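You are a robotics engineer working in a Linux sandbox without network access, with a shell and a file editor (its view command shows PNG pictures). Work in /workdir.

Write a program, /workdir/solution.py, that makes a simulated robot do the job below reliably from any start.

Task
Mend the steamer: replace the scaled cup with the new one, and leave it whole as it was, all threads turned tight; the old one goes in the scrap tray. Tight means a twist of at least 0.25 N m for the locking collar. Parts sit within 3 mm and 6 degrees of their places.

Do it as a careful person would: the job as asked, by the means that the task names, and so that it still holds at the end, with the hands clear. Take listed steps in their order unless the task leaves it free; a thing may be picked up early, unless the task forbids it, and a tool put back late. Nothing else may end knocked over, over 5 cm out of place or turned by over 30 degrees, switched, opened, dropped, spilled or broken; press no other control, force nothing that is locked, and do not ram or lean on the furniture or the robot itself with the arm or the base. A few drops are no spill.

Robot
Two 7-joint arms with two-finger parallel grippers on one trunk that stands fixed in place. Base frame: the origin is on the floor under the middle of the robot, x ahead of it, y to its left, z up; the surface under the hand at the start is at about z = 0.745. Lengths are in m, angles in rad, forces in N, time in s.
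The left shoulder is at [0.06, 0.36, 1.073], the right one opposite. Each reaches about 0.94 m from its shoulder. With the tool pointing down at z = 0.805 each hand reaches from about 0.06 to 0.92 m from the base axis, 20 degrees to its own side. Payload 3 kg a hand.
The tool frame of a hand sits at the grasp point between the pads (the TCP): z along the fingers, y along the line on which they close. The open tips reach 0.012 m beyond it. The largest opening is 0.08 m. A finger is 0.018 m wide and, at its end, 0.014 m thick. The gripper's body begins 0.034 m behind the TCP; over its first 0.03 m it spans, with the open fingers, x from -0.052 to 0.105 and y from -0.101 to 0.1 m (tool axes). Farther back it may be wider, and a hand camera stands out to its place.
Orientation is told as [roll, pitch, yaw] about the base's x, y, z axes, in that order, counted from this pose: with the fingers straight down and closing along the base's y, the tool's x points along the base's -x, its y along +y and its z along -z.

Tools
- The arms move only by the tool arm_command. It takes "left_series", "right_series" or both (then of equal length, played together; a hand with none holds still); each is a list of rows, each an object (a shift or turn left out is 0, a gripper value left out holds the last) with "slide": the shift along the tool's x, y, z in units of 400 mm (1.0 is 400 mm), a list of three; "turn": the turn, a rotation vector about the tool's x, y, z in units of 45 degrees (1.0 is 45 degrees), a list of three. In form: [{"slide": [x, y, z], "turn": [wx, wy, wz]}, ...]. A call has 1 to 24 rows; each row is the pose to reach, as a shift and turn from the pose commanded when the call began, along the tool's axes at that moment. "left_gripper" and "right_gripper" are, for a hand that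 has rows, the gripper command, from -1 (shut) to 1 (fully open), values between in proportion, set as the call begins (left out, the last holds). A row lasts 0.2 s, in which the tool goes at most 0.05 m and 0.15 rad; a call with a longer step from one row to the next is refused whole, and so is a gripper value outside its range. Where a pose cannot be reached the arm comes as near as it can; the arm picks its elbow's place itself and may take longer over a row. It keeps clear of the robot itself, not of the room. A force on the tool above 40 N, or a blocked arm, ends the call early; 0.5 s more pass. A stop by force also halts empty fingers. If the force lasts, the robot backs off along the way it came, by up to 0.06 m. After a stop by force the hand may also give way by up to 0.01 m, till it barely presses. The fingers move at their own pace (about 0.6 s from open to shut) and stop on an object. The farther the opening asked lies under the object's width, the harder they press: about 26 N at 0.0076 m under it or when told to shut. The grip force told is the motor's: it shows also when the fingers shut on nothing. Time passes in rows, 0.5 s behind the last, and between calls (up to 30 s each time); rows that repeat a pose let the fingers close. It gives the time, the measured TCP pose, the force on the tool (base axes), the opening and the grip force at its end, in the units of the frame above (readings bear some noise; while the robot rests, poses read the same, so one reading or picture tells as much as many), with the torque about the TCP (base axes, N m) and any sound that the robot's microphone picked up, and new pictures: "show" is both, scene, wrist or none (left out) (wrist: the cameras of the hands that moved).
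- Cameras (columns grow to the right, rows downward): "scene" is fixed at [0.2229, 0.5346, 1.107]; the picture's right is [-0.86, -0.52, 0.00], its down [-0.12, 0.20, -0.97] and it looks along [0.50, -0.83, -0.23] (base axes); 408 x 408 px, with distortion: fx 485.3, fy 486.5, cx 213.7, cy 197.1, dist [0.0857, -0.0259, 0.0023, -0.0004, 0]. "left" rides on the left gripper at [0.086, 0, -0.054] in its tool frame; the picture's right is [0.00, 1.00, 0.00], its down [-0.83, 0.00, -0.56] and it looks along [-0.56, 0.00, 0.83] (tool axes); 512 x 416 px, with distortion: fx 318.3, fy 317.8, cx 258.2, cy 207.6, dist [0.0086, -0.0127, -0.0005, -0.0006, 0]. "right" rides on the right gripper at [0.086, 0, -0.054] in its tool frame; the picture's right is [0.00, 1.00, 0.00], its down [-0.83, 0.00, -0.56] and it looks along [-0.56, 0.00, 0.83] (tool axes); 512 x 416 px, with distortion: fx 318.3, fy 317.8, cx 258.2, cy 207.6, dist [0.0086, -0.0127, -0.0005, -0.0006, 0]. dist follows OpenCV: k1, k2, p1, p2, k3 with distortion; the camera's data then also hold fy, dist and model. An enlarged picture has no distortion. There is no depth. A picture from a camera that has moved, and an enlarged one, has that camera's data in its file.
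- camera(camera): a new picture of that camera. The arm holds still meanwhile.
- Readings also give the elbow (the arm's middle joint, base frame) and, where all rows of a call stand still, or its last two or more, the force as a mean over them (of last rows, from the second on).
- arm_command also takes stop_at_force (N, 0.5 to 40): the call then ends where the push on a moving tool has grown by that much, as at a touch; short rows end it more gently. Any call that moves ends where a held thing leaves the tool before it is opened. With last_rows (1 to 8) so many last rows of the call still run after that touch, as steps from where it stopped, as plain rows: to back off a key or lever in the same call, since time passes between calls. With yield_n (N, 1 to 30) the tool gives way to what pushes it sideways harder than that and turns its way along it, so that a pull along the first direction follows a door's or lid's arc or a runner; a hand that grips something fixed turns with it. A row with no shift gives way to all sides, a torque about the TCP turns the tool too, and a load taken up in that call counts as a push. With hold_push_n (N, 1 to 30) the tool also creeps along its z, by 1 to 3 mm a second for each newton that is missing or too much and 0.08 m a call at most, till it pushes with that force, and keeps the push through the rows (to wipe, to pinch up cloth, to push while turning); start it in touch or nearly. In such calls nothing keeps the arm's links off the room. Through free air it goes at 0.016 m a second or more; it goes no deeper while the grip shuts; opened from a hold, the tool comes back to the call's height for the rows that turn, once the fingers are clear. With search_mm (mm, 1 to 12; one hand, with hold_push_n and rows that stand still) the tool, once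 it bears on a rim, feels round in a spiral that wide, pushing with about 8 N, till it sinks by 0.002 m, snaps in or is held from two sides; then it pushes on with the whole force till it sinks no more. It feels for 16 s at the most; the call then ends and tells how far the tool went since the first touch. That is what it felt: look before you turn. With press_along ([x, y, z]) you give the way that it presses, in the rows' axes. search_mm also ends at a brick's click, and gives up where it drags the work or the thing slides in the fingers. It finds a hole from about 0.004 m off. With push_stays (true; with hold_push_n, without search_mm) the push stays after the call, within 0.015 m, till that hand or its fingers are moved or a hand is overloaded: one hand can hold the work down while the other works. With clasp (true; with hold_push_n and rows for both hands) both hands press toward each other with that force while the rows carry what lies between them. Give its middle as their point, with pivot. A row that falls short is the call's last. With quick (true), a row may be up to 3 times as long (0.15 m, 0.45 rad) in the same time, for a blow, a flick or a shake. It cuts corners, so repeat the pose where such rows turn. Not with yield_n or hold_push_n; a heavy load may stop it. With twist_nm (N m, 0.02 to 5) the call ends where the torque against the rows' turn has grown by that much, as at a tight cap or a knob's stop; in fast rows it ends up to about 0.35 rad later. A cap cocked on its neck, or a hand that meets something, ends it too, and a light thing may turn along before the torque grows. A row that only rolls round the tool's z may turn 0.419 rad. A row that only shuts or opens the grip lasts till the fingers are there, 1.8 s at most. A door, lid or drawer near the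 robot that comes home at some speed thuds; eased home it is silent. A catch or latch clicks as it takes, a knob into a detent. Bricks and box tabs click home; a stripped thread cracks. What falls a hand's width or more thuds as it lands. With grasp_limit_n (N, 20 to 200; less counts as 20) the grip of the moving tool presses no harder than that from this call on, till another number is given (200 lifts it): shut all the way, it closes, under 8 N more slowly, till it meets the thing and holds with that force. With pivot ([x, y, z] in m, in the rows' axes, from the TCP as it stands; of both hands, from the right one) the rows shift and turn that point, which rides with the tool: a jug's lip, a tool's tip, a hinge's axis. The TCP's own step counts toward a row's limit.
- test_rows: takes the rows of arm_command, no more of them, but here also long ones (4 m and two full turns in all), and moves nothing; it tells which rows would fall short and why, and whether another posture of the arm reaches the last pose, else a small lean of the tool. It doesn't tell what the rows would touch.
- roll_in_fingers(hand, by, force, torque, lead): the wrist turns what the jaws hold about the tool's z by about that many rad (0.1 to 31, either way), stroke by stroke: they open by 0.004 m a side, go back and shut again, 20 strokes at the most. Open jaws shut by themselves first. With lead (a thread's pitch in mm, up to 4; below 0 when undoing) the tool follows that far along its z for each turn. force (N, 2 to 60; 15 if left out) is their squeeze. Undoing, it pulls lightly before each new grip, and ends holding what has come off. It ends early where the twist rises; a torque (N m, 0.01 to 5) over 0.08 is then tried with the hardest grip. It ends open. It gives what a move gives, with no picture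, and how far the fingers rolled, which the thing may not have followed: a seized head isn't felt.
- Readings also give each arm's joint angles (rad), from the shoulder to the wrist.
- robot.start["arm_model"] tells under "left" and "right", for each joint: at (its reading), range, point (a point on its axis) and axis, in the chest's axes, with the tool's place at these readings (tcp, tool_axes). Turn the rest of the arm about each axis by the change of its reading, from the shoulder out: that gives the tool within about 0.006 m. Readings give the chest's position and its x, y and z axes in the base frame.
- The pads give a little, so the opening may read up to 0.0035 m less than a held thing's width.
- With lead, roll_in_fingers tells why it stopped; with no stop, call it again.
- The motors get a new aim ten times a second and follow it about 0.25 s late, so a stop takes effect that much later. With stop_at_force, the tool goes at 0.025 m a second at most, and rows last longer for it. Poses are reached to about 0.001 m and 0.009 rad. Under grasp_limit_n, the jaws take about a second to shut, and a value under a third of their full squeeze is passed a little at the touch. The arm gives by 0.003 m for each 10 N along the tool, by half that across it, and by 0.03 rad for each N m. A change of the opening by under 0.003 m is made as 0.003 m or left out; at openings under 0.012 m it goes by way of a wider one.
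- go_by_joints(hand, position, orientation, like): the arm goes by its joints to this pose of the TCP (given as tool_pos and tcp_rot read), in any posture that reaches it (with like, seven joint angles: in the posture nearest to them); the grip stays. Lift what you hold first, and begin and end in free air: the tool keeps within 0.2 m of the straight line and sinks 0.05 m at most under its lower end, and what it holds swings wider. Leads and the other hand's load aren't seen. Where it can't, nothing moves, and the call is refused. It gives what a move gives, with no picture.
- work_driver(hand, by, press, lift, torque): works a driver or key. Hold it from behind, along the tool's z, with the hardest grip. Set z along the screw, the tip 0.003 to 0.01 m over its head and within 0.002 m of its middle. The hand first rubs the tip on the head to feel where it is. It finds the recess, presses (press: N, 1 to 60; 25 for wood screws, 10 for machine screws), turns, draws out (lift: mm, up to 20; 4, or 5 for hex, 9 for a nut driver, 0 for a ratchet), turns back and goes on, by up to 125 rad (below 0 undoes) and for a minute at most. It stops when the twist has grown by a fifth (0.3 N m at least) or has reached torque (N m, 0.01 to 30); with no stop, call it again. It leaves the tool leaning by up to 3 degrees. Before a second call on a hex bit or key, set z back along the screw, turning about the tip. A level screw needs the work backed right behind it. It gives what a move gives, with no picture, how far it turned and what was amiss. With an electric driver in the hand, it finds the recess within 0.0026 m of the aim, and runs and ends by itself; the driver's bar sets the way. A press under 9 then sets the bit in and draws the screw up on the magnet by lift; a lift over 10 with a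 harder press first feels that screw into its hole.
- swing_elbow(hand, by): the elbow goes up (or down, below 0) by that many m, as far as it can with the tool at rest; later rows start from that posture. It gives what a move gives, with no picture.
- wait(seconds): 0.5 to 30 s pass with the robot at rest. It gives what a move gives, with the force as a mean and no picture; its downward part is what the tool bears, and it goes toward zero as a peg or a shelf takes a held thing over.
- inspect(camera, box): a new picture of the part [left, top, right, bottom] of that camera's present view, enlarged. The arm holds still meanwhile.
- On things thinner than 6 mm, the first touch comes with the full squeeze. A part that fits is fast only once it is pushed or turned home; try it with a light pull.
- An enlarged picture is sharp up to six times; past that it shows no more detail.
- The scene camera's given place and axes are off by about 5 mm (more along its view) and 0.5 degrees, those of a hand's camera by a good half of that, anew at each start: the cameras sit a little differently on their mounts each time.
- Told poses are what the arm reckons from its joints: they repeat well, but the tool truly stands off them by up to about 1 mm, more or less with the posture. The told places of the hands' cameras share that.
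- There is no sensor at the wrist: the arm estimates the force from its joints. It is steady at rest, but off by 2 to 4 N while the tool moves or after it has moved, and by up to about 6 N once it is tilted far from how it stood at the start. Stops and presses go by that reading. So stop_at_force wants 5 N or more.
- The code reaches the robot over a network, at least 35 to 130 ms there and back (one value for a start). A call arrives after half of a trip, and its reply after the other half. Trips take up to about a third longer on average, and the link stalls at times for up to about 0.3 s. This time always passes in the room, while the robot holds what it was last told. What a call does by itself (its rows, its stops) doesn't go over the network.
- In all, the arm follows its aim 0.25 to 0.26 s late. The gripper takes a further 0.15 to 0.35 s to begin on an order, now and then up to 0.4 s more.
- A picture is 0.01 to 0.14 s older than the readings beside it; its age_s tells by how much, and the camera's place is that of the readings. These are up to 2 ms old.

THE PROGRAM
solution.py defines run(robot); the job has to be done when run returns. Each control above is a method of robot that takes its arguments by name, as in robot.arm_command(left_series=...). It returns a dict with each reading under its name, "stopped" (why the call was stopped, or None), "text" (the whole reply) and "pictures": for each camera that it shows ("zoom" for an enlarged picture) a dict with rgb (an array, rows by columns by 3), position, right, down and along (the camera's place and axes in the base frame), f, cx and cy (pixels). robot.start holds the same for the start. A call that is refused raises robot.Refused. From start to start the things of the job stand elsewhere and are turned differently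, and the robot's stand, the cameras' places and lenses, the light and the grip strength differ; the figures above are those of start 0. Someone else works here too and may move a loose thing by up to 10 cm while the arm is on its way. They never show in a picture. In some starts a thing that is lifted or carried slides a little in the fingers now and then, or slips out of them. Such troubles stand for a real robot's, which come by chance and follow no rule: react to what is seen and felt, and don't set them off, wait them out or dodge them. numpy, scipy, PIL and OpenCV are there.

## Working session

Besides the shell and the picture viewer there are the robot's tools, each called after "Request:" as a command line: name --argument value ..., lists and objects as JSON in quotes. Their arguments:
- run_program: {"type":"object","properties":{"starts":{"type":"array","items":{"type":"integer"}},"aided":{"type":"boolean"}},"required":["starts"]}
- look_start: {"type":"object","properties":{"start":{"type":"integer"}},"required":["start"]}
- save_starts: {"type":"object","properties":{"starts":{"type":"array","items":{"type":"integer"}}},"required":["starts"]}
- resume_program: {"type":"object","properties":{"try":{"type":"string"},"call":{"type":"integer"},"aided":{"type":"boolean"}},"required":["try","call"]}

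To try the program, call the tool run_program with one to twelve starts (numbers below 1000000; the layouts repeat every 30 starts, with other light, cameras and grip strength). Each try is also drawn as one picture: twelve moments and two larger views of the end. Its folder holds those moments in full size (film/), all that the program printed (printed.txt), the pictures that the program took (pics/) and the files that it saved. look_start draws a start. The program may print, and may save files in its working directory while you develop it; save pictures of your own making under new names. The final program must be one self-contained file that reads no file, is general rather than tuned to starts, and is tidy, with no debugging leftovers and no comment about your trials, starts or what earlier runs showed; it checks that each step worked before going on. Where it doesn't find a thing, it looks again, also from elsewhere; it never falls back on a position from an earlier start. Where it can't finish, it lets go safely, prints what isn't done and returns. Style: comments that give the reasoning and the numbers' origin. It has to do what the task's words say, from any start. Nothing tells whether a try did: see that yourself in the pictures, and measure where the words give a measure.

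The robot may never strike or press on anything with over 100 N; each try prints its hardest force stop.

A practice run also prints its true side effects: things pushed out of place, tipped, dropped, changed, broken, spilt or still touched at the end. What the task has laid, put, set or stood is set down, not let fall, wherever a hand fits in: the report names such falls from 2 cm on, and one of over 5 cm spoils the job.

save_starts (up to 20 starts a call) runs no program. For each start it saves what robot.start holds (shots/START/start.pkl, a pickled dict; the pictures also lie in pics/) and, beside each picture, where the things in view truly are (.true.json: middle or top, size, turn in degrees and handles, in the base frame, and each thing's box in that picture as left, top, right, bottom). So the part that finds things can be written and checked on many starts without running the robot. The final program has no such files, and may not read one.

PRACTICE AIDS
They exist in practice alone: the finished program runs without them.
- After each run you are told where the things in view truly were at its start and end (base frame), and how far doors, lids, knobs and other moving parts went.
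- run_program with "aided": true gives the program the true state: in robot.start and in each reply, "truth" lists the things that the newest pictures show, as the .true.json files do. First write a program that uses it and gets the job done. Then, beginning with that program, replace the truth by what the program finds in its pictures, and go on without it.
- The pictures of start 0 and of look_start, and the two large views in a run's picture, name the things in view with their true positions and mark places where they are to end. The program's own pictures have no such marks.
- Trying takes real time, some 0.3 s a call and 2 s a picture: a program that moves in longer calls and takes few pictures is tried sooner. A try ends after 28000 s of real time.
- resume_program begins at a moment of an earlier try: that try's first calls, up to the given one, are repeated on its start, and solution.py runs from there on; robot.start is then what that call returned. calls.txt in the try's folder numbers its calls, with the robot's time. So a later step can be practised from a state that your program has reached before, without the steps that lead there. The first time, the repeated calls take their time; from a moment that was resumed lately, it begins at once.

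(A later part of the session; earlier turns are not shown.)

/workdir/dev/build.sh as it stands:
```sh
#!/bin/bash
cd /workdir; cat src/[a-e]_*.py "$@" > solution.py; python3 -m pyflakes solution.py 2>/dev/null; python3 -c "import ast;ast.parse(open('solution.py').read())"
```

```bash
cd /workdir && sed -n 1,420p src/e_job.py
```

```text
# ------------------------------------------------------------------------------------ the job

TRAY = Shape(*[(r, z, NONE) for r, z in ((52, 0), (82, 0), (82, 18), (52, 18), (52, 0))])  # a ring that holds its walls
TOUCH = 6         # N: the force reading wanders by up to 4 N while the tool moves
PITCH = 0.003     # of the collar's thread
THREAD = 4 * np.pi
STROKE = 3.8      # rad: well inside the 5.7 that the last joint has
HOLD_DOWN = 24    # N: the base is loose and turns at 0.2 N m; pressed so, it stands 1 N m
STEADY = 10       # N: enough to keep the base from being dragged while the collar runs free
SNUG = 0.25       # N m: the most that the reading shows while the thread runs free
TIGHT = 0.72      # N m: leaves the 0.25 asked for well covered, whatever the reading's error
ATTEMPTS = 6      # at each step
LOW = BOARD + 0.015  # parts are carried so low that one which slips stays upright
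PINCH_RADIUS = 0.052  # where the hood's wall is, 17 mm under its rim
PINCH_SIDE = 1.2  # rad round from the near side, where the leaning hand would line up with the forearm


class Job:
    """Knows where everything is, and does the steps."""

    def __init__(self, robot):
        self.robot = robot
        self.left, self.right = self.arms = Arm(robot, 'left'), Arm(robot, 'right')
        self.old_cup, self.new_cup = (
            Part(name, CUP, entry=0.085, rest=0.045, seat=0.045, grip_height=0.054, width=0.052,
                 tilts=(0, np.pi / 2, np.pi), waists=(0.01, 0.027, 0.044)) for name in ('scaled cup', 'new cup'))
        self.basket = Part('herb basket', BASKET, entry=0.099, rest=0.083, seat=0.083, grip_height=0.03,
                           width=0.051, tilts=(0, 1.1, 1.29, np.pi), waists=(0.009, 0.022))
        # The lid rides on the basket, and is a part of its own only if a fall has parted them.
        self.lid = Part('vent lid', LID, entry=0.111, rest=0.106, seat=0.106, grip_height=0.023,
                        width=0.013, tilts=(0, 2.37), waists=(0.007,))
        self.collar = Part('locking collar', COLLAR, entry=0.087, rest=0.081, seat=0.075, grip_height=0.059,
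                           width=0.055, tilts=(0, 1.78, np.pi), waists=(0.007, 0.033, 0.053))
        # The hood is wider than the hand opens, so it is pinched by its wall, under the rim.
        self.hood = Part('face hood', HOOD, entry=0.148, rest=0.138, seat=0.136, grip_height=0.072,
                         width=0.003, tilts=(0, 1.17, np.pi), waists=(0.009,))
        self.parts = self.old_cup, self.new_cup, self.basket, self.collar, self.hood, self.lid
        self.stack = {part: part.seat for part in (self.old_cup, self.basket, self.collar, self.hood)}  # on the base
        self.threaded, self.wound = True, THREAD  # whether the collar is in its thread, and how far
        self.parted = False  # the lid from the basket
        self.base = self.tray = self.spots = self.leaflet = None

    # What is where

    def steamer(self):
        return [(BASE, 0.0)] + [(part.shape, height) for part, height in self.stack.items()]

    def top(self):
        return height_of(self.steamer())

    def above_base(self, pose):
        return apart(pose.foot, self.base.foot) < 0.09

    def things(self, but=None):
        """Everything on the table, as (shape, pose). A part that got away over the steamer may be on it."""
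        things = [(part.shape, self.base.raised(part.rest + 0.005) if part.lost else part.pose) for part in self.parts
                  if part.pose and part is not but and (not part.lost or self.above_base(part.pose))]
        if self.base and but is not self.base:
            things += [(shape, self.base.raised(height)) for shape, height in self.steamer()]
        if self.tray is not None:
            things.append((TRAY, Pose(self.tray)))
        return things

    def gaps(self, points, place, frame, but=None):
        """The room between the hand at that pose and each thing."""
        points = Pose(place, frame).to_world(points)
        return np.array([shape.distance(pose.to_local(points)).min() if apart(place, pose.foot) < 0.38 else 1.0
                         for shape, pose in self.things(but)] + [self.before_leaflet(points).min()])

    def before_leaflet(self, points):
        """How far points are from where the leaflet stands: 0.27 m high, and leaning back."""
        if self.leaflet is None:
            return np.ones(1)
        x, y, z = (points - self.leaflet).T
        return np.max([0.3 * z - x, y, z - 0.27], axis=0)

    # Getting about

    def travel(self, arm, place, frame):
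        """Up, across and down, no higher than it takes to pass everything by 25 mm."""
        points, start, first = arm.points(), arm.place, arm.frame
        angle, axes = arm.swing(place, frame)

        def clearances(place, frame):
            return np.r_[self.gaps(points, place, frame), place[2] + (points @ frame[2]).min() - BOARD]

        room = np.minimum(0.028, np.minimum(clearances(start, first), clearances(place, frame))) - 0.003
        shares = np.linspace(0, 1, int(np.linalg.norm(place - start) / 0.02 + angle / 0.15) + 2)
        for height in np.arange(min(start[2], place[2]), 1.2, 0.005):
            a, b = np.r_[start[:2], max(start[2], height)], np.r_[place[:2], max(place[2], height)]
            if all((clearances(a + share * (b - a), axes(share)) > room).all() for share in shares):
                break
        pace = 0.025 if arm.load else 0.045
        if a[2] > start[2]:
            arm.go(a, first, pace)
        if b[2] > place[2]:
            arm.go(b, frame, pace)
            arm.tuck_elbow()
        arm.go(place, frame, pace)
        arm.tuck_elbow()

    def pass_low(self, arm, far):
        """Take the load low beside the steamer on the way to or from a place, so it is high for least long."""
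        way = (far - self.base.foot) * [1, 1, 0]
        points = arm.points()
        for distance in np.arange(0.11, np.linalg.norm(way) - 0.04, 0.01):
            spot = np.r_[(self.base.foot + distance * unit(way))[:2], LOW]
            pose = arm.carrying(arm.load.shape.resting(spot, arm.heading(spot)))
            if self.gaps(points, *pose).min() > 0.018 and arm.stretch(*pose) < EASY_REACH:
                return self.travel(arm, *pose)

    def rest(self, arm):
        """High on its own side, out of the other arm's way."""
        place = arm.shoulder + [0.28, 0.02 * arm.outward, 0.07]
        if np.linalg.norm(arm.place - place) > 0.02:
            self.travel(arm, place, facing(0.0))

    def arm_for(self, *points):
        """The arm that holds a part, else the one with least to stretch for these places, made ready."""
        arm = min(self.arms, key=lambda arm: 0 if arm.load else max(apart(arm.shoulder, point) for point in points))
        self.rest(self.right if arm is self.left else self.left)
        if not arm.calibrated:
            self.calibrate(arm)
        return arm

    def choose(self, arm, options, but=None):
        """Of (cost, poses, ...) the one that is in easy reach, leaves the hand room, and costs least."""
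        points = arm.points()

        def price(option):
            cost, poses = option[:2]
            cost += 200 * max(0, max(arm.stretch(*pose) for pose in poses) - EASY_REACH)
            cost += 10 * max(0, abs(arm.twist(*poses[0])) - 2.4)
            return cost + 150 * max(0, 0.02 - self.gaps(points, *poses[0], but).min())

        def room(option):
            pose = option[1][0]
            return min(self.gaps(points, *pose, but).min(), Pose(*pose).to_world(points)[:, 2].min() - TABLE)

        for option in sorted((option for option in options if room(option) > 0.003), key=price)[:20]:
            if arm.reaches(*option[1][0]):
                return option
        raise Mishap(f'there is no room for the {arm.side} hand')

    def turns(self, part):
        """How far the hand may be turned from its arm's heading for that part."""
        most = 0.4 if part is self.hood else 3.0 if part.fallen else 1.6  # a fall may end beside anything
        return np.arange(-most, most + 0.1, 0.2)

    # Looking

    def look_at(self, arm, body, pose, distance, lean=0.0, spin=0.0):
        """A picture of a body from above its top. To reach, the hand leans more and then spins less."""
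        top, points = height_of(body), arm.points()
        aim = pose.to_world(0.45 * top * UP)
        for spin, lean, rise in lattice([spin, spin / 2, 0], np.arange(lean, 0.8, 0.05), [0, 0.04, 0.1]):
            frame = facing(arm.heading(aim), lean, spin)
            sight = frame @ [-np.sin(0.5), 0, np.cos(0.5)]  # a little above the picture's middle, clear of the fingers
            lowest = ((points - CAMERA) @ frame[2]).min()
            away = max(distance, (0.55 * top + 0.015 - lowest) / -sight[2]) + rise
            place = aim - away * sight - frame @ CAMERA
            if arm.stretch(place, frame) < EASY_REACH and self.gaps(points, place, frame).min() > 0.01:
                self.travel(arm, place, frame)
                return arm.look()
        raise Mishap(f'the {arm.side} hand cannot look at {aim.round(2)}')

    def overviews(self, arm, around):
        """Wide pictures of the table round a place, each from somewhere else."""
        for shift in ((-0.12, 0.0), (-0.15, -0.15), (-0.3, 0.15), (-0.4, -0.05)):
            place = np.array([np.clip(around[0] + shift[0], 0.3, 0.62), around[1] + shift[1] * arm.outward, 1.12])
            place[1] = arm.outward * np.clip(place[1] * arm.outward, -0.1, 0.4)
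            self.travel(arm, place, facing(np.arctan2(around[1] - place[1], 0.5)))
            yield arm.look()

    def blockers(self, arm, but):
        """What may hide a thing from that hand's camera."""
        held = [(arm.load.shape, arm.load_pose())] if arm.load else []
        return held + [(shape, pose) for shape, pose in self.things(but) if shape is not TRAY]

    def guesses(self, arm, body, tilts, last, but):
        """Where a body was last, and then its likeliest poses in wide pictures, farther and farther round."""
        yield last
        shape, blockers = body[0][0], self.blockers(arm, but)
        for span, view in zip((0.28, 0.28, 0.4, 0.4), self.overviews(arm, last.foot)):
            hits = [hit for start in attitudes(shape, np.r_[last.foot[:2], BOARD], tilts)
                    for hit in scan(view, body, start, span, blockers)[:6]]
            tried = []
            for score, pose in sorted(hits, key=lambda hit: -hit[0]):
                middle = shape.middle(pose)
                reachable = apart(middle, arm.shoulder) < 0.92 and self.before_leaflet(middle) > shape.radius
                if score > CHANCE + 0.1 and len(tried) < 2 and reachable and vacant(shape, pose, blockers + tried):
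                    tried.append((shape, pose))
                    yield pose

    def close_look(self, arm, body, tilts, guess, but):
        """The exact pose of a body if it rests within 20 mm of the guess, or None."""
        shape = body[0][0]
        middle = shape.middle(guess)
        # Only a look along a lying part tells its mouth from its foot.
        spin = wrap(2 * (guess.heading - arm.heading(middle))) / 2 if 1 < guess.tilt < 3 else 0.0
        view = self.look_at(arm, body, guess, 0.16 + shape.radius, spin=spin)
        levels = [TRAY_FLOOR] if apart(middle, self.tray) < 0.05 else [BOARD, TABLE]
        starts = [start for level in levels for start in attitudes(shape, np.r_[middle[:2], level], tilts)]
        return likeliest(view, body, starts, self.blockers(arm, but))

    def see_steamer(self, arm):
        for guess in self.guesses(arm, self.steamer(), (0.0,), self.base, self.base):
            pose = self.close_look(arm, self.steamer(), (0.0,), guess, self.base)
            if pose:
                self.base = pose
                return
        raise Mishap('the steamer is not to be found as it should be')

    def steamer_in(self, arm, view):
        """Whether a picture shows the steamer standing where it was; notes its exact place."""
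        body, blockers = self.steamer(), self.blockers(arm, self.base)
        score, pose = fit([view], body, slide(view, body, self.base, 0.012, blockers)[1], STANDING, blockers)
        if score > SURE:
            self.base = pose
        return score > SURE

    def perched(self, arm, part, spot, tilts, upright=()):
        """The pose of a part that rests askew on an edge at that spot (or in an `upright` pose), or None.

        The steamer's own rings can pass for a part's rim, so it has to fit from two sides, and better
        than they do (up to 0.62).
        """
        views = [self.look_at(arm, part.body, Pose(spot), 0.2, spin=spin) for spin in (-1.3, 1.3)]
        coarse, blockers = [view.shrunk(3) for view in views], self.blockers(arm, part)
        starts = [slide(coarse[0], part.body, part.shape.resting(spot, heading, tilt), 0.02, blockers)[1]
                  for heading, tilt in lattice(np.arange(12) * np.pi / 6, tilts)]
        poses = [fit(coarse, part.body, start, FREE, blockers)[1] for start in starts + list(upright)]
        score, pose = max((fit(views, part.body, pose, FREE, blockers) for pose in poses), key=lambda hit: hit[0])
        print('! perched', part.name, round(score, 2), part.shape.middle(pose).round(3), np.degrees(pose.tilt).round(1))
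        return Pose(pose.foot, tipped(np.arctan2(*pose.axis[1::-1]), pose.tilt)) if score > 0.66 else None

    def second_look(self, arm, part, pose, guess):
        """The pose of a part that has fallen, from what a close look at the guess gave; or None.

        Among so many attitudes one may fit the tray's corner, but not from another side as well.
        """
        blockers = self.blockers(arm, part)
        if pose and 1 < pose.tilt < 3:
            pose = self.close_look(arm, part.body, part.tilts, pose, part) or pose
        if pose:
            spin = np.copysign(1.3, -arm.twist(arm.place, arm.frame) - arm.easy_spin)
            score, seen = fit([self.look_at(arm, part.body, pose, 0.2, spin=spin)], part.body, pose, LYING, blockers)
            print('! second', round(score, 2), apart(seen.foot, pose.foot).round(4))
            if score > 0.4 and apart(seen.foot, pose.foot) < 0.004:
                return pose
        if vacant(part.shape, guess, blockers):
            return self.perched(arm, part, np.r_[part.shape.middle(guess)[:2], BOARD + 0.003], (0.2, 0.45, 1.2, 1.95))
        return None

    def see_part(self, arm, part):
        """Find a part that is in no hand. One that got away over the steamer may be on it again."""
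        pose, last = None, part.pose
        if self.above_base(last):
            self.see_steamer(arm)
            sunk = [self.base.raised(height) for height in np.arange(part.rest, part.entry + 0.003, 0.004)]
            pose = self.perched(arm, part, self.base.raised(part.entry - 0.008).foot, (0.15, 0.3, 0.5, 0.7), sunk)
            if pose and np.linalg.norm(pose.foot - sunk[0].foot) < 0.003 and pose.tilt < 0.06:
                self.stack[part], part.pose, part.lost = part.rest, None, False
                return
            if pose and pose.foot[2] < sunk[0].foot[2] - 0.003:  # deeper than it can be
                pose = None
        if part.lost:
            last = part.shape.resting(np.r_[last.foot[:2], BOARD])
        tilts = part.tilts if part.fallen else (0.0,)
        for guess in () if pose else self.guesses(arm, part.body, tilts, last, part):
            pose = self.close_look(arm, part.body, tilts, guess, part)
            if part.fallen:
                pose = self.second_look(arm, part, pose, guess)
            if pose:
                break
        if pose is None:
            raise Mishap(f'the {part.name} is not to be found')
        part.pose, part.lost = pose, False
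        if part.fallen: print('! fallen', part.name, part.shape.middle(pose).round(3), np.degrees([pose.tilt, pose.heading]).round())

    def see_basket(self, arm):
        """Find the basket after a fall, and see whether its lid is still on."""
        last, self.basket.shape = self.basket.pose, BARE_BASKET
        self.see_part(arm, self.basket)
        pose = self.basket.pose or self.base.raised(self.basket.rest)
        if pose.tilt < 0.9 and lid_on(self.look_at(arm, [(BASKET, 0.0)], pose, 0.18), pose):
            self.basket.shape = BASKET
        else:
            self.parted, self.lid.pose, self.lid.fallen, self.lid.lost = True, last, True, True
            self.see_part(arm, self.lid)  # it may lie where a finger has to go

    def see_tray(self, arm):
        for view in self.overviews(arm, self.tray):
            tray = find_tray(view)
            if tray is not None:
                self.tray = tray
                return
        raise Mishap('the scrap tray is not to be found')

    def see_load(self, arm, view):
        """Measure how the load sits in the fingers. If the picture is no good, the last measure stands."""
        score, pose = find_held(view, arm.load.body, arm.load_pose(), Pose(arm.place, arm.frame))
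        if score > 0.3:
            arm.note_load(pose)

    def survey(self):
        """Find the steamer, the new cup, the tray and room to put things down."""
        middle = Pose([0.72, 0.0, BOARD])  # of what the two hands reach together
        views = []
        for ahead, aside in ((0.40, 0.2), (0.52, 0.16), (0.33, 0.33)):
            for arm in sorted(self.arms, key=lambda arm: abs(arm.place[1])):
                self.travel(arm, np.array([ahead, aside * arm.outward, 1.15]), facing(-aside * arm.outward))
            views += [arm.look() for arm in self.arms]
            score, self.base = max((hit for view in views for hit in scan(view, self.steamer(), middle, 0.32)[:1]),
                                   key=lambda hit: hit[0])
            if score < SURE:
                self.base = None
                continue
            hits = [hit for view in views for hit in scan(view, self.new_cup.body, self.base, 0.4, self.things())]
            score, cup = max((hit for hit in hits if apart(hit[1].foot, self.base.foot) > 0.085), key=lambda hit: hit[0])
            trays = [tray for tray in map(find_tray, views) if tray is not None]
            if score > SURE and trays:
                self.new_cup.pose, self.tray, self.spots = cup, trays[-1], bare_spots(views)
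                self.leaflet = self.base.foot + [0.155, 0.14, 0]  # the board's far edge, from here to the right
                return
        raise Stuck('the steamer, the new cup and the tray are not all to be found')

    def calibrate(self, arm):
        """Measure how the camera sits on the hand, from views of the steamer with the hand turned."""
        self.see_steamer(arm)
        views, poses, body = [], [], self.steamer()
        for distance, lean, spin in ((0.22, 0, 1.3), (0.22, 0, -1.3), (0.22, 0, 0), (0.28, 0.3, 0), (0.36, 0, 0)):
            views.append(self.look_at(arm, body, self.base, distance, lean, spin))
            start = slide(views[-1], body, self.base, 0.02)[1]
            score, pose = fit(views[-1:], body, start, np.array([0.008] * 3 + [FIXED] * 3))
            if score < SURE:
                raise Mishap('the steamer has been moved')
            poses.append(pose)
        score, mount, pose = calibrate(views, body, poses, arm.mount)
        if score < SURE:
            raise Mishap('the views of the steamer do not agree')
        arm.mount, arm.calibrated, self.base = mount, True, pose

    # Taking and putting

    def grip_pose(self, arm, part, heading, lean):
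        """The tool's place, from the foot of an upright part, and its axes."""
        if part is self.hood:
            heading -= PINCH_SIDE * arm.outward
            inward = np.array([np.cos(heading), np.sin(heading), 0.0])
            return part.grip_height * UP - PINCH_RADIUS * inward, facing(heading, HOOD_SLOPE, np.pi / 2 * arm.outward)
        # A leaning finger reaches deeper with its corner; only 14 mm of a cup stand out of the base.
        corner = 0.012 * (np.cos(lean) - 1) + 0.009 * np.sin(lean)
        return (part.grip_height + corner) * UP, facing(heading, lean)

    def grasp(self, arm, part, pose, goal):
        """Close the fingers on a standing part, leaning so that the same grip also reaches the goal."""
        heading = arm.heading(pose.foot)
        if part is self.hood and pose.tilt > 0.5:  # by the top of its rim
            heading = pose.heading + PINCH_SIDE * arm.outward
        cocked = turn(tip_between(UP, pose.axis))
        options = []
        for lean, offset in lattice(np.arange(0, 0.65, 0.08), self.turns(part)):
            place, frame = self.grip_pose(arm, part, heading + offset, lean)
            there = self.grip_pose(arm, part, arm.heading(goal), lean)
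            poses = [(pose.foot + cocked @ place + rise * UP, cocked @ frame) for rise in (0.0, 0.06)]
            options.append((4 * lean + abs(offset), poses + [(goal + there[0], there[1])], heading + offset))
        _, poses, heading = self.choose(arm, options, but=self.base if part in self.stack else part)
        self.approach(arm, part, *poses[0])
        self.shut_on(arm, part)
        self.take_up(arm, part, Pose(pose.foot, cocked @ turn(heading * UP)))

    def before(self, part, place, frame):
        """Where the TCP is, backed off along the fingers, when their tips clear the part by 15 mm."""
        pose = self.base.raised(self.stack[part]) if part in self.stack else part.pose
        points = (pose.to_world(part.shape.surface()) - place) @ frame
        return place + (points[abs(points[:, 0]) < 0.025, 2].min() - 0.027) * frame[:, 2] if part is not self.hood \
            else place - 0.046 * frame[:, 2]

    def approach(self, arm, part, place, frame, width=None):
        """Bring the open fingers round a part, after a last look that it is still there."""
        self.travel(arm, self.before(part, place, frame), frame)
        arm.span = width or part.width
        arm.set_fingers(arm.opening)
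        body, pose, but = (self.steamer(), self.base, self.base) if part in self.stack else (part.body, part.pose, part)
        score, seen = fit([arm.look()], body, pose, STANDING, self.blockers(arm, but))
        if score and (score < 0.4 or apart(seen.foot, pose.foot) > 0.003):  # no score: a neighbour hides it
            raise Mishap(f'the {part.name} is no longer where it was')
        if arm.move(place, frame, 0.005, stop_at_force=TOUCH) and np.linalg.norm(arm.place - place) > 0.002:
            raise Mishap(f'the fingers met something on their way to the {part.name}')

    def shut_on(self, arm, part):
        arm.set_fingers(0.0)
        if not arm.grips():
            raise Mishap(f'the fingers missed the {part.name}')

    def take_up(self, arm, part, pose):
        """From now on the part rides with the hand; the pose's heading marks the way that the hand faces."""
        arm.load, part.pose = part, None
        arm.note_load(pose)
        self.stack.pop(part, None)

    def lower(self, arm, height):
        """Lower the load till it is borne; gives how far above that height its foot has stopped."""
        for force in (TOUCH, TOUCH + 2):  # the first stop may be the reading's noise
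            drop = arm.load_pose().foot[2] - height + 0.004
            arm.move(arm.place - drop * UP, pace=0.004, stop_at_force=force)
            short = arm.load_pose().foot[2] - height
            if short < 0.002:
                break
        return short

    def let_go(self, arm, part):
        arm.load = None
        arm.set_fingers(arm.opening)
        arm.go(self.before(part, arm.place, arm.frame), pace=0.015)

    def set_down(self, arm, spot, tilt=0.0, turns=None):
        """Stand the load on a spot (or lay it there), turned from the arm's heading by one of `turns`."""
        part = arm.load
```

```bash
cd /workdir && sed -n '421,$p' src/e_job.py
```

```text
        def over(height, heading):
            return arm.carrying(part.shape.resting(spot + height * UP, heading, tilt))

        options = [(abs(offset), [over(0.004, arm.heading(spot) + offset)], arm.heading(spot) + offset)
                   for offset in (self.turns(part) if turns is None else turns)]
        heading = self.choose(arm, options)[2]
        self.travel(arm, *over(0.025, heading))  # 7 mm over the tray's rim, 16 mm over the board's edge
        self.see_load(arm, arm.look())
        arm.go(*over(0.012, heading), 0.005)
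        pose = part.shape.resting(spot, heading, tilt)
        if self.lower(arm, pose.foot[2]) > 0.004:
            raise Mishap(f'something is in the way where the {part.name} was to stand')
        part.pose, part.fallen = pose, tilt > 0
        self.let_go(arm, part)

    def righting(self, arm, part):
        """How to turn a fallen part toward upright in one go: (tilt to leave it at, waist, lean).

        The hand takes it leaning with the camera low, and sets it down leaning the other way, as far
        as the gripper's body clears the table at both ends. The part topples the rest of the way.
        """
        tilt, points = part.pose.tilt, arm.points()
        for goal in np.arange(max(rest for rest in part.tilts if rest < tilt - 0.5), tilt, 0.1):
            grips = lattice(part.waists, np.arange(0, 1, 0.05))
            room = [min(part.shape.resting(np.zeros(3), 0, now).to_world(waist * UP)[2]
                        + (points @ facing(np.pi, lean + now - tilt)[2]).min() for now in (tilt, goal))
                    for waist, lean in grips]
            if max(room) > 0.005:
                break
        return goal, *grips[np.argmax(room)]

    def stand_up(self, arm, part):
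        """Turn a fallen part toward upright, or else take it to where there is room for that."""
        pose, middle = part.pose, part.shape.middle(part.pose)
        goal, waist, slant = self.righting(arm, part)
        ahead, inverted = arm.heading(middle), pose.tilt > 3
        handle = 0.0 if inverted else min(part.waists, key=lambda waist: abs(waist - part.shape.height / 2))
        options = []
        for heading in ahead + np.arange(24) * np.pi / 12 if inverted else [pose.heading]:
            held = Pose(pose.foot, tipped(heading, pose.tilt))
            if 1.0 < abs(wrap(heading - ahead)) < 2.2:  # the arm can lean the hand that far only sideways
                options.append((0, [(held.to_world(waist * UP), facing(heading + np.pi, slant))], held, waist, goal))
            # Just to move it, the hand may lean for its reach and to dodge a neighbour.
            for lean, dodge, spin in lattice([0, 0.15, 0.3], [0, -0.4, 0.4], [0] if inverted else [0, np.pi]):
                tip = facing(ahead, lean) @ facing(ahead).T @ facing(heading, dodge) @ facing(heading).T
                cost, frame = 1 + 4 * (lean + abs(dodge)), tip @ facing(heading + spin)
                options.append((cost, [(held.to_world(handle * UP), frame)], held, handle, pose.tilt))
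                if part.shape is CUP and not inverted and not dodge:  # last resort: by the top of its ends
                    across = middle + 0.023 * UP, frame @ turn(np.pi / 2 * UP)
                    options.append((cost + 6, [across], held, handle, pose.tilt))
        _, poses, held, waist, goal = self.choose(arm, options, but=part)
        self.approach(arm, part, *poses[0], part.shape.width_at(waist))
        self.shut_on(arm, part)
        spot = self.free_spot(arm, part)
        self.take_up(arm, part, held)
        try:
            arm.go(arm.place + 0.025 * UP, pace=0.008)
            self.set_down(arm, spot, goal, np.pi / 2 * np.array([0.8, 1, 1.2, -0.8, -1, -1.2]))
        finally:
            self.abandon(arm)  # no later step could use this grip
        part.lost = goal not in (*part.tilts, pose.tilt)

    def abandon(self, arm):
        """Lower a load where it is till it is borne, and let go."""
        if arm.load:
            part = arm.load
            self.lower(arm, TABLE)
            part.pose, part.fallen, part.lost = arm.load_pose(), True, True
            self.let_go(arm, part)

    def find_upright(self, arm, part):
        """Find a part, and stand it up if it has fallen over. A lying hood can be pinched as it is."""
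        for _ in range(5):
            if part is self.basket and part.fallen and not self.parted:
                self.see_basket(arm)
            else:
                self.see_part(arm, part)
            if not part.pose or part.pose.tilt < (1.4 if part is self.hood else 0.9):
                return
            self.stand_up(arm, part)
        raise Stuck(f'the {part.name} cannot be stood up')

    def free_spot(self, arm, part):
        """Bare table near the steamer, with room for the hand (0.1 m to each side) there and on the way.

        Parts that come off later choose first. They go back first, so none has to be carried over another.
        """
        spots, hub = self.spots, self.base.foot
        # Nearer than 0.55 m the hand would line up with the forearm; beyond 0.75 m it has to lean.
        plain = apart(spots, hub) + 5 * np.maximum(0, abs(apart(spots, arm.shoulder) - 0.65) - 0.1)
        plain += 5 * np.maximum(0, -0.18 - spots[:, 1] * arm.outward)  # the other arm rests there
        plain += 4 * np.maximum(0, 0.13 - self.before_leaflet(spots))
        taken = [(shape.radius, pose.foot) for shape, pose in self.things(part) if apart(pose.foot, hub) > 0.03]
        later = [other for other in (self.basket, self.collar) if other in self.stack and other is not part]
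        for size in [each.shape.radius for each in later + [part]]:
            cost = plain + sum(4 * np.maximum(0, 0.11 + size + radius - apart(spots, foot))
                               + 2 * np.maximum(0, 0.05 + size + radius - beside(foot, hub, spots))
                               for radius, foot in taken)
            taken.append((size, spots[cost.argmin()]))
        return taken[-1][1]

    def lift_off(self, arm):
        """Draw the load straight up off the steamer, and see that it came alone."""
        part, place, height = arm.load, arm.place, arm.load_pose().foot[2] - self.base.foot[2]
        arm.go(place + (self.top() + 0.012 - height) * UP, pace=0.008)
        view = arm.look()
        self.see_load(arm, view)
        if not self.steamer_in(arm, view):
            arm.move(place, pace=0.004, stop_at_force=15)
            self.stack[part], self.threaded = height, part is self.collar
            self.let_go(arm, part)
            raise Mishap(f'the {part.name} has not come off alone')

    def fetch(self, arm, part, goal):
        """Get a part into the hand, from wherever it was last seen."""
        if part in self.stack:
            self.see_steamer(arm)
        pose = part.pose or self.base.raised(self.stack[part])
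        if part is self.collar and self.threaded:  # turning it once it lies loose would drag the base round
            self.unscrew(arm)
        else:
            self.grasp(arm, part, pose, goal)
        if apart(pose.foot, self.base.foot) < 0.05:
            self.lift_off(arm)
        else:
            arm.go(arm.place + max(LOW - pose.foot[2], 0.02) * UP, pace=0.005)

    def over_steamer(self, arm, height):
        """The tool's pose with the load upright on the steamer's axis."""
        return arm.carrying(arm.load.shape.resting(self.base.foot + height * UP, arm.heading(self.base.foot)))

    def line_up(self, arm):
        """Bring the load over the steamer, measuring both in one picture."""
        self.pass_low(arm, arm.load_pose().foot)
        place, frame = self.over_steamer(arm, self.top() + 0.016)
        if arm.load is not self.hood:
            place -= 0.1 * frame[:, 2] * [1, 1, 0]  # a leaning camera sees the base only from farther back
        self.travel(arm, place, frame)
        for _ in range(2):
            view, assumed = arm.look(), arm.load_pose()
            self.see_load(arm, view)
            if not self.steamer_in(arm, view):
                self.see_steamer(arm)
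                raise Mishap('the steamer was not seen past the load')
            slid = np.linalg.norm(arm.load_pose().foot - assumed.foot)
            self.travel(arm, *self.over_steamer(arm, self.top() + 0.01))
            if slid < 0.002:  # a fit from far off is less exact, so that one is repeated
                break

    def put_on(self, arm):
        """Lower the load onto the steamer till it rests, and let go."""
        part = arm.load
        self.line_up(arm)
        arm.move(*self.over_steamer(arm, part.entry + 0.004), 0.004, stop_at_force=TOUCH)
        rest = self.base.foot[2] + part.rest
        short = self.lower(arm, rest)
        if short > 0.003 and part is not self.hood:
            print('! search', part.name, short)
            arm.press(8, rows=3, search_mm=3)
            arm.press(1)
            short = self.lower(arm, rest)
        if short > 0.003:
            raise Mishap(f'the {part.name} has caught {short * 1000:.0f} mm short of its place')
        self.stack[part] = part.rest
        self.let_go(arm, part)

    # The collar's thread

    def wind(self, angle):
        """Keep count of how far the collar is screwed on, and so of its height."""
        self.wound += angle
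        self.stack[self.collar] = self.collar.rest - np.clip(self.wound, 0, THREAD) * PITCH / (2 * np.pi)

    def grip_collar(self, arm, way, again):
        """Take hold of the collar at the beginning of a stroke that way (1 is anticlockwise)."""
        place = self.base.foot + (self.stack[self.collar] + self.collar.grip_height) * UP
        frame = facing(arm.heading(place), 0.0, arm.easy_spin - way * STROKE / 2)
        if again:
            # Turning has centred the hand on the thread better than any picture, so it stays there.
            arm.press(1)
            place[:2] = arm.place[:2]
            arm.set_fingers(arm.opening)
            arm.roll(-way * STROKE * 0.45 - arm.twist(arm.place, arm.frame), 0.4)
            arm.go(place, frame)
        else:
            self.approach(arm, self.collar, place, frame)
        self.shut_on(arm, self.collar)

    def unscrew(self, arm):
        again = False
        while not again or self.wound > -2:  # a third of a turn to spare
            self.grip_collar(arm, 1, again)
            angle = STROKE
            if not again:
                arm.press(HOLD_DOWN)
                angle -= arm.roll(0.6, 0.05, hold_push_n=HOLD_DOWN)[1]
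            arm.press(STEADY)
            if arm.roll(angle, 0.2, hold_push_n=STEADY)[0]:
                raise Mishap('the collar does not turn')
            self.wind(-STROKE)
            again = True
        arm.press(1)
        self.threaded, self.wound = False, 0.0
        heading = arm.heading(arm.place) + arm.easy_spin + STROKE / 2
        self.take_up(arm, self.collar, COLLAR.resting(self.base.raised(self.collar.rest).foot, heading))

    def tighten(self, arm):
        """One stroke of the last turn; tells whether it has made the collar tight.

        The twist rises gently while the gasket is squeezed and then steeply, by 0.25 N m for each
        0.012 rad. So wherever the thread does not run free, it is turned in steps of that size.
        """
        free = 3  # steps in a row that have felt no resistance
        for _ in range(80):
            room = arm.twist(arm.place, arm.frame) + STROKE / 2
            if room < 0.05:
                break
            if free >= 3:
                stopped, angle = arm.roll(-min(room, 1.6), 0.07, hold_push_n=HOLD_DOWN, twist_nm=0.3)
                free = 0 if stopped else free
            else:
                angle = arm.roll(-0.012, 0.006, hold_push_n=HOLD_DOWN)[1]
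                free = free + 1 if arm.read('torque')[2] < SNUG else 0
            self.wind(-angle)
            if free == 0 and arm.read('torque')[2] > TIGHT:
                return True
        return False

    # The steps. Each one begins from what is known, so it can be begun again after a mishap.

    def take_off(self, part):
        arm = self.arm_for(self.base.foot)
        if part.pose:
            self.find_upright(arm, part)
        spot = self.free_spot(arm, part)
        if not arm.load:
            self.fetch(arm, part, spot)
        self.carry_away(arm, spot)

    def carry_away(self, arm, spot):
        if apart(arm.place, self.base.foot) < 0.08:
            self.pass_low(arm, spot)
        self.set_down(arm, spot)

    def scrap(self):
        arm = self.arm_for(self.base.foot, self.tray)
        self.see_tray(arm)
        if self.old_cup.pose:
            self.find_upright(arm, self.old_cup)
        if not arm.load:
            self.fetch(arm, self.old_cup, self.tray + 0.05 * UP)
        self.carry_away(arm, self.tray)
        if not self.scrapped(arm):
            raise Mishap('the scaled cup does not stand in the tray')

    def scrapped(self, arm):
        self.see_tray(arm)
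        self.see_part(arm, self.old_cup)
        return apart(self.old_cup.pose.foot, self.tray) < 0.03 and self.old_cup.pose.tilt < 0.1

    def put_in(self, part):
        arm = self.arm_for(self.base.foot, (part.pose or self.base).foot)
        if part.pose:
            self.find_upright(arm, part)
        if part.pose:
            self.fetch(arm, part, self.base.foot + (self.top() + 0.018) * UP)
        if arm.load:
            self.put_on(arm)

    def screw_down(self):
        arm = self.arm_for(self.base.foot)
        self.see_steamer(arm)
        for stroke in range(6):
            self.grip_collar(arm, -1, stroke > 0)
            if self.wound + STROKE < THREAD - 0.8:  # well short of the seat it can go quickly
                arm.press(STEADY)
                self.wind(-arm.roll(-STROKE, 0.2, hold_push_n=STEADY, twist_nm=0.5)[1])
                continue
            arm.press(HOLD_DOWN)
            if self.tighten(arm):
                arm.press(1)
                self.wind(THREAD - self.wound)
                self.let_go(arm, self.collar)
                return
        raise Stuck('the collar does not come tight')

    def press_hood(self):
        """Push the hood home with the open fingers in its funnel, which keeps the push in the middle."""
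        arm = self.arm_for(self.base.foot)
        self.see_steamer(arm)
        inside = self.base.foot + (self.hood.seat + 0.079) * UP
        options = [(lean, [(inside + 0.035 * UP, facing(arm.heading(inside), lean))]) for lean in np.arange(0, 0.26, 0.05)]
        self.travel(arm, *self.choose(arm, options)[1][0])
        arm.set_fingers(0.07)
        arm.move(inside - 0.006 * UP, pace=0.005, stop_at_force=TOUCH)
        for force in (24, 32):
            arm.press(force, rows=10)
            if arm.heard('snap'):
                break
        snapped = arm.heard('snap')
        arm.press(1)
        arm.go(inside + 0.035 * UP, pace=0.01)
        if not snapped:
            raise Mishap('the hood has not snapped on')
        self.stack[self.hood] = self.hood.seat

    def last_look(self):
        """The steamer has to show the outline of the whole, and the old cup to be still in the tray."""
        self.see_steamer(self.arm_for(self.base.foot))
        arm = self.arm_for(self.base.foot, self.tray)
        if arm.load or self.old_cup.lost or not self.scrapped(arm):
            self.scrap()

    def clear_hands(self):
        for arm in self.arms:
            if arm.load:
                self.carry_away(arm, self.free_spot(arm, arm.load))
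            self.rest(arm)

    def steps(self):
        yield 'find the things', self.survey
        for part in self.hood, self.collar, self.basket, self.lid:
            if part is not self.lid or self.parted:
                yield f'take off the {part.name}', lambda: self.take_off(part)
        yield 'scrap the scaled cup', self.scrap
        for part in self.new_cup, self.basket, self.lid, self.collar:
            if part is not self.lid or self.parted:
                yield f'put on the {part.name}', lambda: self.put_in(part)
        yield 'tighten the collar', self.screw_down
        yield 'put on the face hood', lambda: self.put_in(self.hood)
        yield 'press the hood home', self.press_hood
        yield 'check the work', self.last_look

    def back_off(self):
        """After a mishap: let things settle, open fingers that carry nothing, and rise clear of the work."""
        reply = self.robot.wait(seconds=1.0)
        for arm in self.arms:
            arm.reply = reply
            if arm.place[2] < 1.0:
                if arm.load:
                    arm.move(arm.place + 0.04 * UP, pace=0.008)
                else:
                    arm.set_fingers(arm.opening)
                    arm.move(arm.place - 0.04 * arm.frame[:, 2], pace=0.01)
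            if arm.stretch(arm.place, arm.frame) > EASY_REACH:
                arm.move(arm.place + 0.06 * unit(unit(arm.shoulder - arm.place) + UP), pace=0.01)

    def attempt(self, name, step):
        """Do a step, beginning it again after each mishap; tells whether it is done."""
        for count in range(ATTEMPTS):
            try:
                if count:
                    self.back_off()
                step()
                return True
            except (Mishap, self.robot.Refused) as trouble:
                print(f'{name}: {trouble}')
            except Stuck as trouble:
                print(f'{name}: {trouble}')
                break
        return False


def run(robot):
    job = Job(robot)
    left = []
    for name, step in job.steps():
        if left or not job.attempt(name, step):
            left.append(name)
    if left:
        job.attempt('back off', job.back_off)
    if not job.attempt('clear the hands', job.clear_hands):
        job.attempt('let go', lambda: [job.abandon(arm) for arm in job.arms])
    print('Not done: ' + '; '.join(left) if left else 'The steamer is mended, and the scaled cup is in the tray.')
```

```bash
cd /workdir && dev/build.sh dev/trace.py && cat dev/trace.py | head -80 && cp -r src dev/src_v8
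```

```text
# ---- development tracing (not part of the final program)
import sys as _sys, time as _time, pickle as _pickle
import builtins as _b
_log=open('trace.txt','w')
def print(*a):
    t=' '.join(str(x) for x in a); _b.print(t,file=_log,flush=True)
    if not t.startswith(('#','   ','The steamer')) or _LOUD: _b.print(f'[{_N[0]}]',t[:200])
_LOUD=False; _N=[0]
def _f(v,n=4): return '['+' '.join(f'%.{n}f'%x for x in v)+']'
class _Proxy:
    def __init__(s,r): s.r=r; s.start=r.start; s.Refused=r.Refused; s.n=0; s.truth={}
    def __getattr__(s,name):
        def call(**k):
            o=getattr(s.r,name)(**k); s.n+=1; _N[0]=s.n
            fr=_sys._getframe(1); names=[]
            while fr and len(names)<5:
                if fr.f_code.co_name not in('play','move','<lambda>','<listcomp>','look'): names.append(fr.f_code.co_name)
                fr=fr.f_back
            h=k.get('camera') or ('left' if name=='wait' else None) or k.get('hand') or ('left' if 'left_series' in k else 'right')
            if name=='test_rows':
                if 'short' in o['text']: print(f'#{s.n} test',o['text'][:150])
            elif name in('camera','inspect'):
                s.truth={t['name']:t for t in o.get('truth') or [] if 'centre' in t}
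                print(f'#{s.n} pic {h}','<'.join(names[:3]),' '.join(f"{n.split()[-1] if 'cup' not in n else n[:3]}={_f(t['centre'],3)}{t['tilt'] or ''}y{t['yaw']:.0f}" for n,t in s.truth.items() if n not in('leaflet','grey work board')))
            else:
                L=[l for l in o['text'].split('\n') if not l.startswith(('left_','right_','chest','t:','truth','pictures')) and 'joints allow' not in l and 'stops so far' not in l]
                L=' | '.join(L).replace("; the commanded pose now lies on the row's line, as far along as the tool got",'').replace('the force on the tool changed by as much as was asked','force')
                print(f'#{s.n} {o["t"]} {h[0]}','<'.join(names[:3]),_f(o[h+'_tool_pos']),_f(o[h+'_tcp_rot'],2),'F',_f(o[h+'_force'],0),'Tz %.2f'%o[h+'_torque'][2],'w',o[h+'_grip_width'],'el %.2f'%o[h+'_elbow'][1],'q'+_f(o[h+'_joint angles'],1),L[:300])
            return o
        return call
def _wrap(name,show):
    f=globals()[name]
    def g(*a,**k):
        r=f(*a,**k)
        if 'find_held' not in [x.name for x in __import__('traceback').extract_stack(limit=5)]: print('      ',name,show(r,a))
        return r
    globals()[name]=g
_wrap('fit',lambda r,a:'%.2f %s'%(r[0],_f(r[1].foot)))
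_wrap('find_held',lambda r,a:'%.2f %s tilt %.1f  shift %s'%(r[0],_f(r[1].foot),np.degrees(r[1].tilt),_f((r[1].foot-a[2].foot)@a[3].frame*1e3,1)))
_wrap('calibrate',lambda r,a:'%.2f %s %s'%(r[0],_f(r[1]*1e3,1),_f(r[2].foot)))
_wrap('find_tray',lambda r,a:r)
_run=run
def run(robot):
    _run(_Proxy(robot))

# state snapshots at each step, and resuming from them
def _state(job):
    P=lambda p: p and (p.foot,p.frame)
    return dict(parts=[(P(p.pose),p.fallen,job.stack.get(p)) for p in job.parts],order=[job.parts.index(p) for p in job.stack],wound=job.wound,base=P(job.base),tray=job.tray,
                spots=None if job.spots is None else job.spots.astype('f4'),arms=[(a.mount,a.calibrated) for a in job.arms])
def _restore(job,s):
    P=lambda p: p and Pose(*p)
    for p,(pose,fallen,_) in zip(job.parts,s['parts']): p.pose,p.fallen=P(pose),fallen; p.lost=bool(fallen and pose and pose[0][2]>0.81)
    job.stack={job.parts[i]:s['parts'][i][2] for i in s['order']}
    job.threaded=s["wound"]>0; job.wound,job.base,job.tray,job.spots=s["wound"],P(s['base']),s['tray'],s['spots'].astype(float)
    job.leaflet=job.base.foot+[0.155,0.14,0]
    for a,(m,c) in zip(job.arms,s['arms']): a.mount,a.calibrated=m,c
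_RESUME=None; _STOP=99; _JOB=[None]; _PATCH=None
_steps=Job.steps
def _steps2(job):
    _JOB[0]=job; states={}
    if _RESUME: _restore(job,_RESUME[1])
    if _PATCH: _PATCH(job)
    for i,st in enumerate(_steps(job)):
        if _RESUME and i<_RESUME[0]: continue
        if i>_STOP: return
        states[i]=(_N[0],st[0],_state(job)); _pickle.dump(states,open('states.pkl','wb'))
        yield st
Job.steps=_steps2
```

Request:
run_program --starts '[150,151,153,154,165,169,170,172,173,175]' --aided true

```text
start 150: the program ran to its end; ended at 438 s after 294 calls; force stops 0; side effects: none; picture: runs/058_start150/film.png
truly, at the start (base frame, m): new cup middle [0.705, 0.125, 0.781], turned 137.0 degrees; vent lid middle [0.76, -0.09, 0.872], turned -90.0 degrees; locking collar middle [0.76, -0.09, 0.866], turned -90.0 degrees; face hood middle [0.76, -0.09, 0.935], turned -90.0 degrees; scrap top [0.675, -0.365, 0.758], turned -90.0 degrees; scrap tray middle [0.675, -0.365, 0.765], turned -90.0 degrees
truly, at the end (base frame, m): new cup middle [0.763, -0.089, 0.826], turned 115.0 degrees; vent lid middle [0.763, -0.09, 0.872], turned -93.0 degrees; locking collar middle [0.763, -0.09, 0.866], turned -99.0 degrees; face hood middle [0.763, -0.09, 0.935], turned -91.0 degrees; scaled cup middle [0.675, -0.361, 0.785], turned -111.0 degrees; scrap top [0.676, -0.365, 0.758], turned -90.0 degrees
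[140] put on the new cup: the new cup is no longer where it was

start 151: the program ran to its end; ended at 283 s after 191 calls; force stops 2, the hardest at 40 N; side effects: none; picture: runs/058_start151/film.png
truly, at the start (base frame, m): new cup middle [0.818, 0.026, 0.781], turned 142.0 degrees; vent lid middle [0.81, -0.09, 0.872], turned -90.0 degrees; locking collar middle [0.81, -0.09, 0.866], turned -90.0 degrees; face hood middle [0.81, -0.09, 0.935], turned -90.0 degrees; scrap top [0.725, -0.365, 0.758], turned -90.0 degrees; scrap tray middle [0.725, -0.365, 0.765], turned -90.0 degrees
truly, at the end (base frame, m): new cup middle [0.818, 0.026, 0.781], turned 142.0 degrees; herb basket middle [0.59, -0.102, 0.759], turned -84.0 degrees; vent lid middle [0.59, -0.101, 0.78], turned -84.0 degrees; locking collar middle [0.591, 0.168, 0.781], turned -74.0 degrees; face hood middle [0.439, 0.038, 0.789], turned -64.0 degrees; scaled cup middle [0.726, -0.362, 0.785], turned -110.0 degrees; scrap top [0.725, -0.365, 0.758], turned -90.0 degrees
[137] put on the new cup: the fingers met something on their way to the new cup
[147] put on the new cup: the fingers met something on their way to the new cup
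[157] put on the new cup: the fingers met something on their way to the new cup
[167] put on the new cup: the fingers met something on their way to the new cup
[177] put on the new cup: the fingers met something on their way to the new cup
[187] put on the new cup: the fingers met something on their way to the new cup
[191] Not done: put on the new cup; put on the herb basket; put on the locking collar; tighten the collar; put on the face hood; press the hood home; check the work

start 153: the program ran to its end; ended at 457 s after 288 calls; force stops 0; side effects: none; picture: runs/058_start153/film.png
truly, at the start (base frame, m): new cup middle [0.714, 0.036, 0.781], turned 124.0 degrees; locking collar middle [0.66, -0.09, 0.866], turned -90.0 degrees; face hood middle [0.66, -0.09, 0.935], turned -90.0 degrees; scrap top [0.575, -0.365, 0.758], turned -90.0 degrees; steamer base middle [0.66, -0.09, 0.796], turned -90.0 degrees
truly, at the end (base frame, m): new cup middle [0.663, -0.087, 0.826], turned 68.0 degrees; locking collar middle [0.663, -0.086, 0.866], turned -112.0 degrees; face hood middle [0.663, -0.086, 0.935], turned -87.0 degrees; scaled cup middle [0.576, -0.362, 0.785], turned -112.0 degrees; scrap top [0.576, -0.364, 0.758], turned -90.0 degrees

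start 154: the program ran to its end; ended at 496 s after 324 calls; force stops 0; side effects: none; picture: runs/058_start154/film.png
truly, at the start (base frame, m): new cup middle [0.702, 0.187, 0.781], turned -81.0 degrees; vent lid middle [0.71, -0.04, 0.872], turned -90.0 degrees; locking collar middle [0.71, -0.04, 0.866], turned -90.0 degrees; face hood middle [0.71, -0.04, 0.935], turned -90.0 degrees; scrap top [0.625, -0.315, 0.758], turned -90.0 degrees; scrap tray middle [0.625, -0.315, 0.765], turned -90.0 degrees
truly, at the end (base frame, m): new cup middle [0.714, -0.04, 0.826], turned -95.0 degrees; vent lid middle [0.714, -0.039, 0.872], turned -95.0 degrees; locking collar middle [0.714, -0.04, 0.866], turned -98.0 degrees; face hood middle [0.714, -0.04, 0.935], turned -88.0 degrees; scaled cup middle [0.627, -0.312, 0.785], turned -111.0 degrees; scrap top [0.626, -0.314, 0.758], turned -90.0 degrees
[154] put on the new cup: the new cup is no longer where it was
[198] ! search herb basket 0.004204502870733484
[202] put on the herb basket: the herb basket has caught 4 mm short of its place

start 165: the program ran to its end; ended at 493 s after 313 calls; force stops 0; side effects: none; picture: runs/058_start165/film.png
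truly, at the start (base frame, m): new cup middle [0.684, 0.191, 0.781], turned -165.0 degrees; vent lid middle [0.76, -0.09, 0.872], turned -90.0 degrees; locking collar middle [0.76, -0.09, 0.866], turned -90.0 degrees; face hood middle [0.76, -0.09, 0.935], turned -90.0 degrees; scrap top [0.675, -0.365, 0.758], turned -90.0 degrees; steamer base middle [0.76, -0.09, 0.796], turned -90.0 degrees; scrap tray middle [0.675, -0.365, 0.765], turned -90.0 degrees
truly, at the end (base frame, m): new cup middle [0.764, -0.088, 0.826], turned 172.0 degrees; vent lid middle [0.765, -0.089, 0.872], turned -91.0 degrees; locking collar middle [0.764, -0.088, 0.866], turned -98.0 degrees; face hood middle [0.402, 0.162, 0.789], turned -51.0 degrees; scaled cup middle [0.677, -0.362, 0.785], turned -110.0 degrees; scrap top [0.676, -0.365, 0.758], turned -90.0 degrees
[260] put on the face hood: the face hood has caught 7 mm short of its place
[268] put on the face hood: the face hood has caught 7 mm short of its place
[276] put on the face hood: the face hood has caught 7 mm short of its place
[284] put on the face hood: the face hood has caught 7 mm short of its place
[292] put on the face hood: the face hood has caught 7 mm short of its place
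[300] put on the face hood: the face hood has caught 7 mm short of its place
[313] Not done: put on the face hood; press the hood home; check the work

start 169: the program ran to its end; ended at 515 s after 351 calls; force stops 0; side effects: none; picture: runs/058_start169/film.png
truly, at the start (base frame, m): new cup middle [0.769, 0.101, 0.781], turned 58.0 degrees; vent lid middle [0.76, -0.04, 0.872], turned -90.0 degrees; locking collar middle [0.76, -0.04, 0.866], turned -90.0 degrees; face hood middle [0.76, -0.04, 0.935], turned -90.0 degrees; scrap top [0.675, -0.315, 0.758], turned -90.0 degrees; scrap tray middle [0.675, -0.315, 0.765], turned -90.0 degrees
truly, at the end (base frame, m): new cup middle [0.766, -0.038, 0.826], turned 69.0 degrees; vent lid middle [0.766, -0.038, 0.872], turned -92.0 degrees; locking collar middle [0.766, -0.038, 0.866], turned -99.0 degrees; face hood middle [0.766, -0.038, 0.935], turned -85.0 degrees; scaled cup middle [0.676, -0.311, 0.785], turned -109.0 degrees; scrap top [0.676, -0.314, 0.758], turned -90.0 degrees
[42] take off the face hood: the right arm was stopped: stopped in row 5 (right hand): the arm was blocked; the commanded pose is now the measured one
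[186] ! search new cup 0.03589834938332548

start 170: the program ran to its end; ended at 460 s after 305 calls; force stops 0; side effects: none; picture: runs/058_start170/film.png
truly, at the start (base frame, m): new cup middle [0.694, 0.054, 0.781], turned -50.0 degrees; vent lid middle [0.71, -0.09, 0.872], turned -90.0 degrees; locking collar middle [0.71, -0.09, 0.866], turned -90.0 degrees; face hood middle [0.71, -0.09, 0.935], turned -90.0 degrees; scrap top [0.625, -0.365, 0.758], turned -90.0 degrees; scrap tray middle [0.625, -0.365, 0.765], turned -90.0 degrees
truly, at the end (base frame, m): new cup middle [0.714, -0.089, 0.826], turned -55.0 degrees; vent lid middle [0.715, -0.088, 0.872], turned -92.0 degrees; locking collar middle [0.714, -0.088, 0.866], turned -98.0 degrees; face hood middle [0.714, -0.088, 0.935], turned -90.0 degrees; scaled cup middle [0.626, -0.361, 0.785], turned -112.0 degrees; scrap top [0.626, -0.364, 0.758], turned -90.0 degrees
[140] put on the new cup: the new cup is no longer where it was

start 172: the program ran to its end; ended at 496 s after 314 calls; force stops 0; side effects: none; picture: runs/058_start172/film.png
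truly, at the start (base frame, m): new cup middle [0.643, 0.072, 0.781], turned 79.0 degrees; vent lid middle [0.66, -0.04, 0.872], turned -90.0 degrees; locking collar middle [0.66, -0.04, 0.866], turned -90.0 degrees; face hood middle [0.66, -0.04, 0.935], turned -90.0 degrees; scrap top [0.575, -0.315, 0.758], turned -90.0 degrees; scrap tray middle [0.575, -0.315, 0.765], turned -90.0 degrees
truly, at the end (base frame, m): new cup middle [0.664, -0.037, 0.826], turned 88.0 degrees; vent lid middle [0.664, -0.038, 0.872], turned -93.0 degrees; locking collar middle [0.664, -0.037, 0.866], turned -100.0 degrees; face hood middle [0.664, -0.037, 0.935], turned -84.0 degrees; scaled cup middle [0.577, -0.312, 0.785], turned -112.0 degrees; scrap top [0.576, -0.314, 0.758], turned -90.0 degrees

start 173: the program ran to its end; ended at 445 s after 294 calls; force stops 0; side effects: none; picture: runs/058_start173/film.png
truly, at the start (base frame, m): new cup middle [0.678, 0.101, 0.781], turned 180.0 degrees; vent lid middle [0.76, -0.04, 0.872], turned -90.0 degrees; locking collar middle [0.76, -0.04, 0.866], turned -90.0 degrees; face hood middle [0.76, -0.04, 0.935], turned -90.0 degrees; scrap top [0.675, -0.315, 0.758], turned -90.0 degrees
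truly, at the end (base frame, m): new cup middle [0.764, -0.038, 0.826], turned 167.0 degrees; vent lid middle [0.764, -0.038, 0.872], turned -88.0 degrees; locking collar middle [0.764, -0.038, 0.866], turned -88.0 degrees; face hood middle [0.764, -0.038, 0.935], turned -85.0 degrees; scaled cup middle [0.677, -0.311, 0.785], turned -108.0 degrees; scrap top [0.676, -0.314, 0.758], turned -90.0 degrees
[42] take off the face hood: the right arm was stopped: stopped in row 5 (right hand): the arm was blocked; the commanded pose is now the measured one

start 175: the program ran to its end; ended at 480 s after 300 calls; force stops 0; side effects: none; picture: runs/058_start175/film.png
truly, at the start (base frame, m): new cup middle [0.705, 0.086, 0.781], turned -19.0 degrees; vent lid middle [0.66, -0.04, 0.872], turned -90.0 degrees; locking collar middle [0.66, -0.04, 0.866], turned -90.0 degrees; face hood middle [0.66, -0.04, 0.935], turned -90.0 degrees; scrap top [0.575, -0.315, 0.758], turned -90.0 degrees; scrap tray middle [0.575, -0.315, 0.765], turned -90.0 degrees; steamer base middle [0.66, -0.04, 0.796], turned -90.0 degrees
truly, at the end (base frame, m): new cup middle [0.664, -0.038, 0.826], turned 15.0 degrees; vent lid middle [0.665, -0.037, 0.872], turned -94.0 degrees; locking collar middle [0.665, -0.038, 0.866], turned -96.0 degrees; face hood middle [0.665, -0.038, 0.935], turned -89.0 degrees; scaled cup middle [0.577, -0.313, 0.785], turned -112.0 degrees; scrap top [0.576, -0.314, 0.758], turned -90.0 degrees
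```

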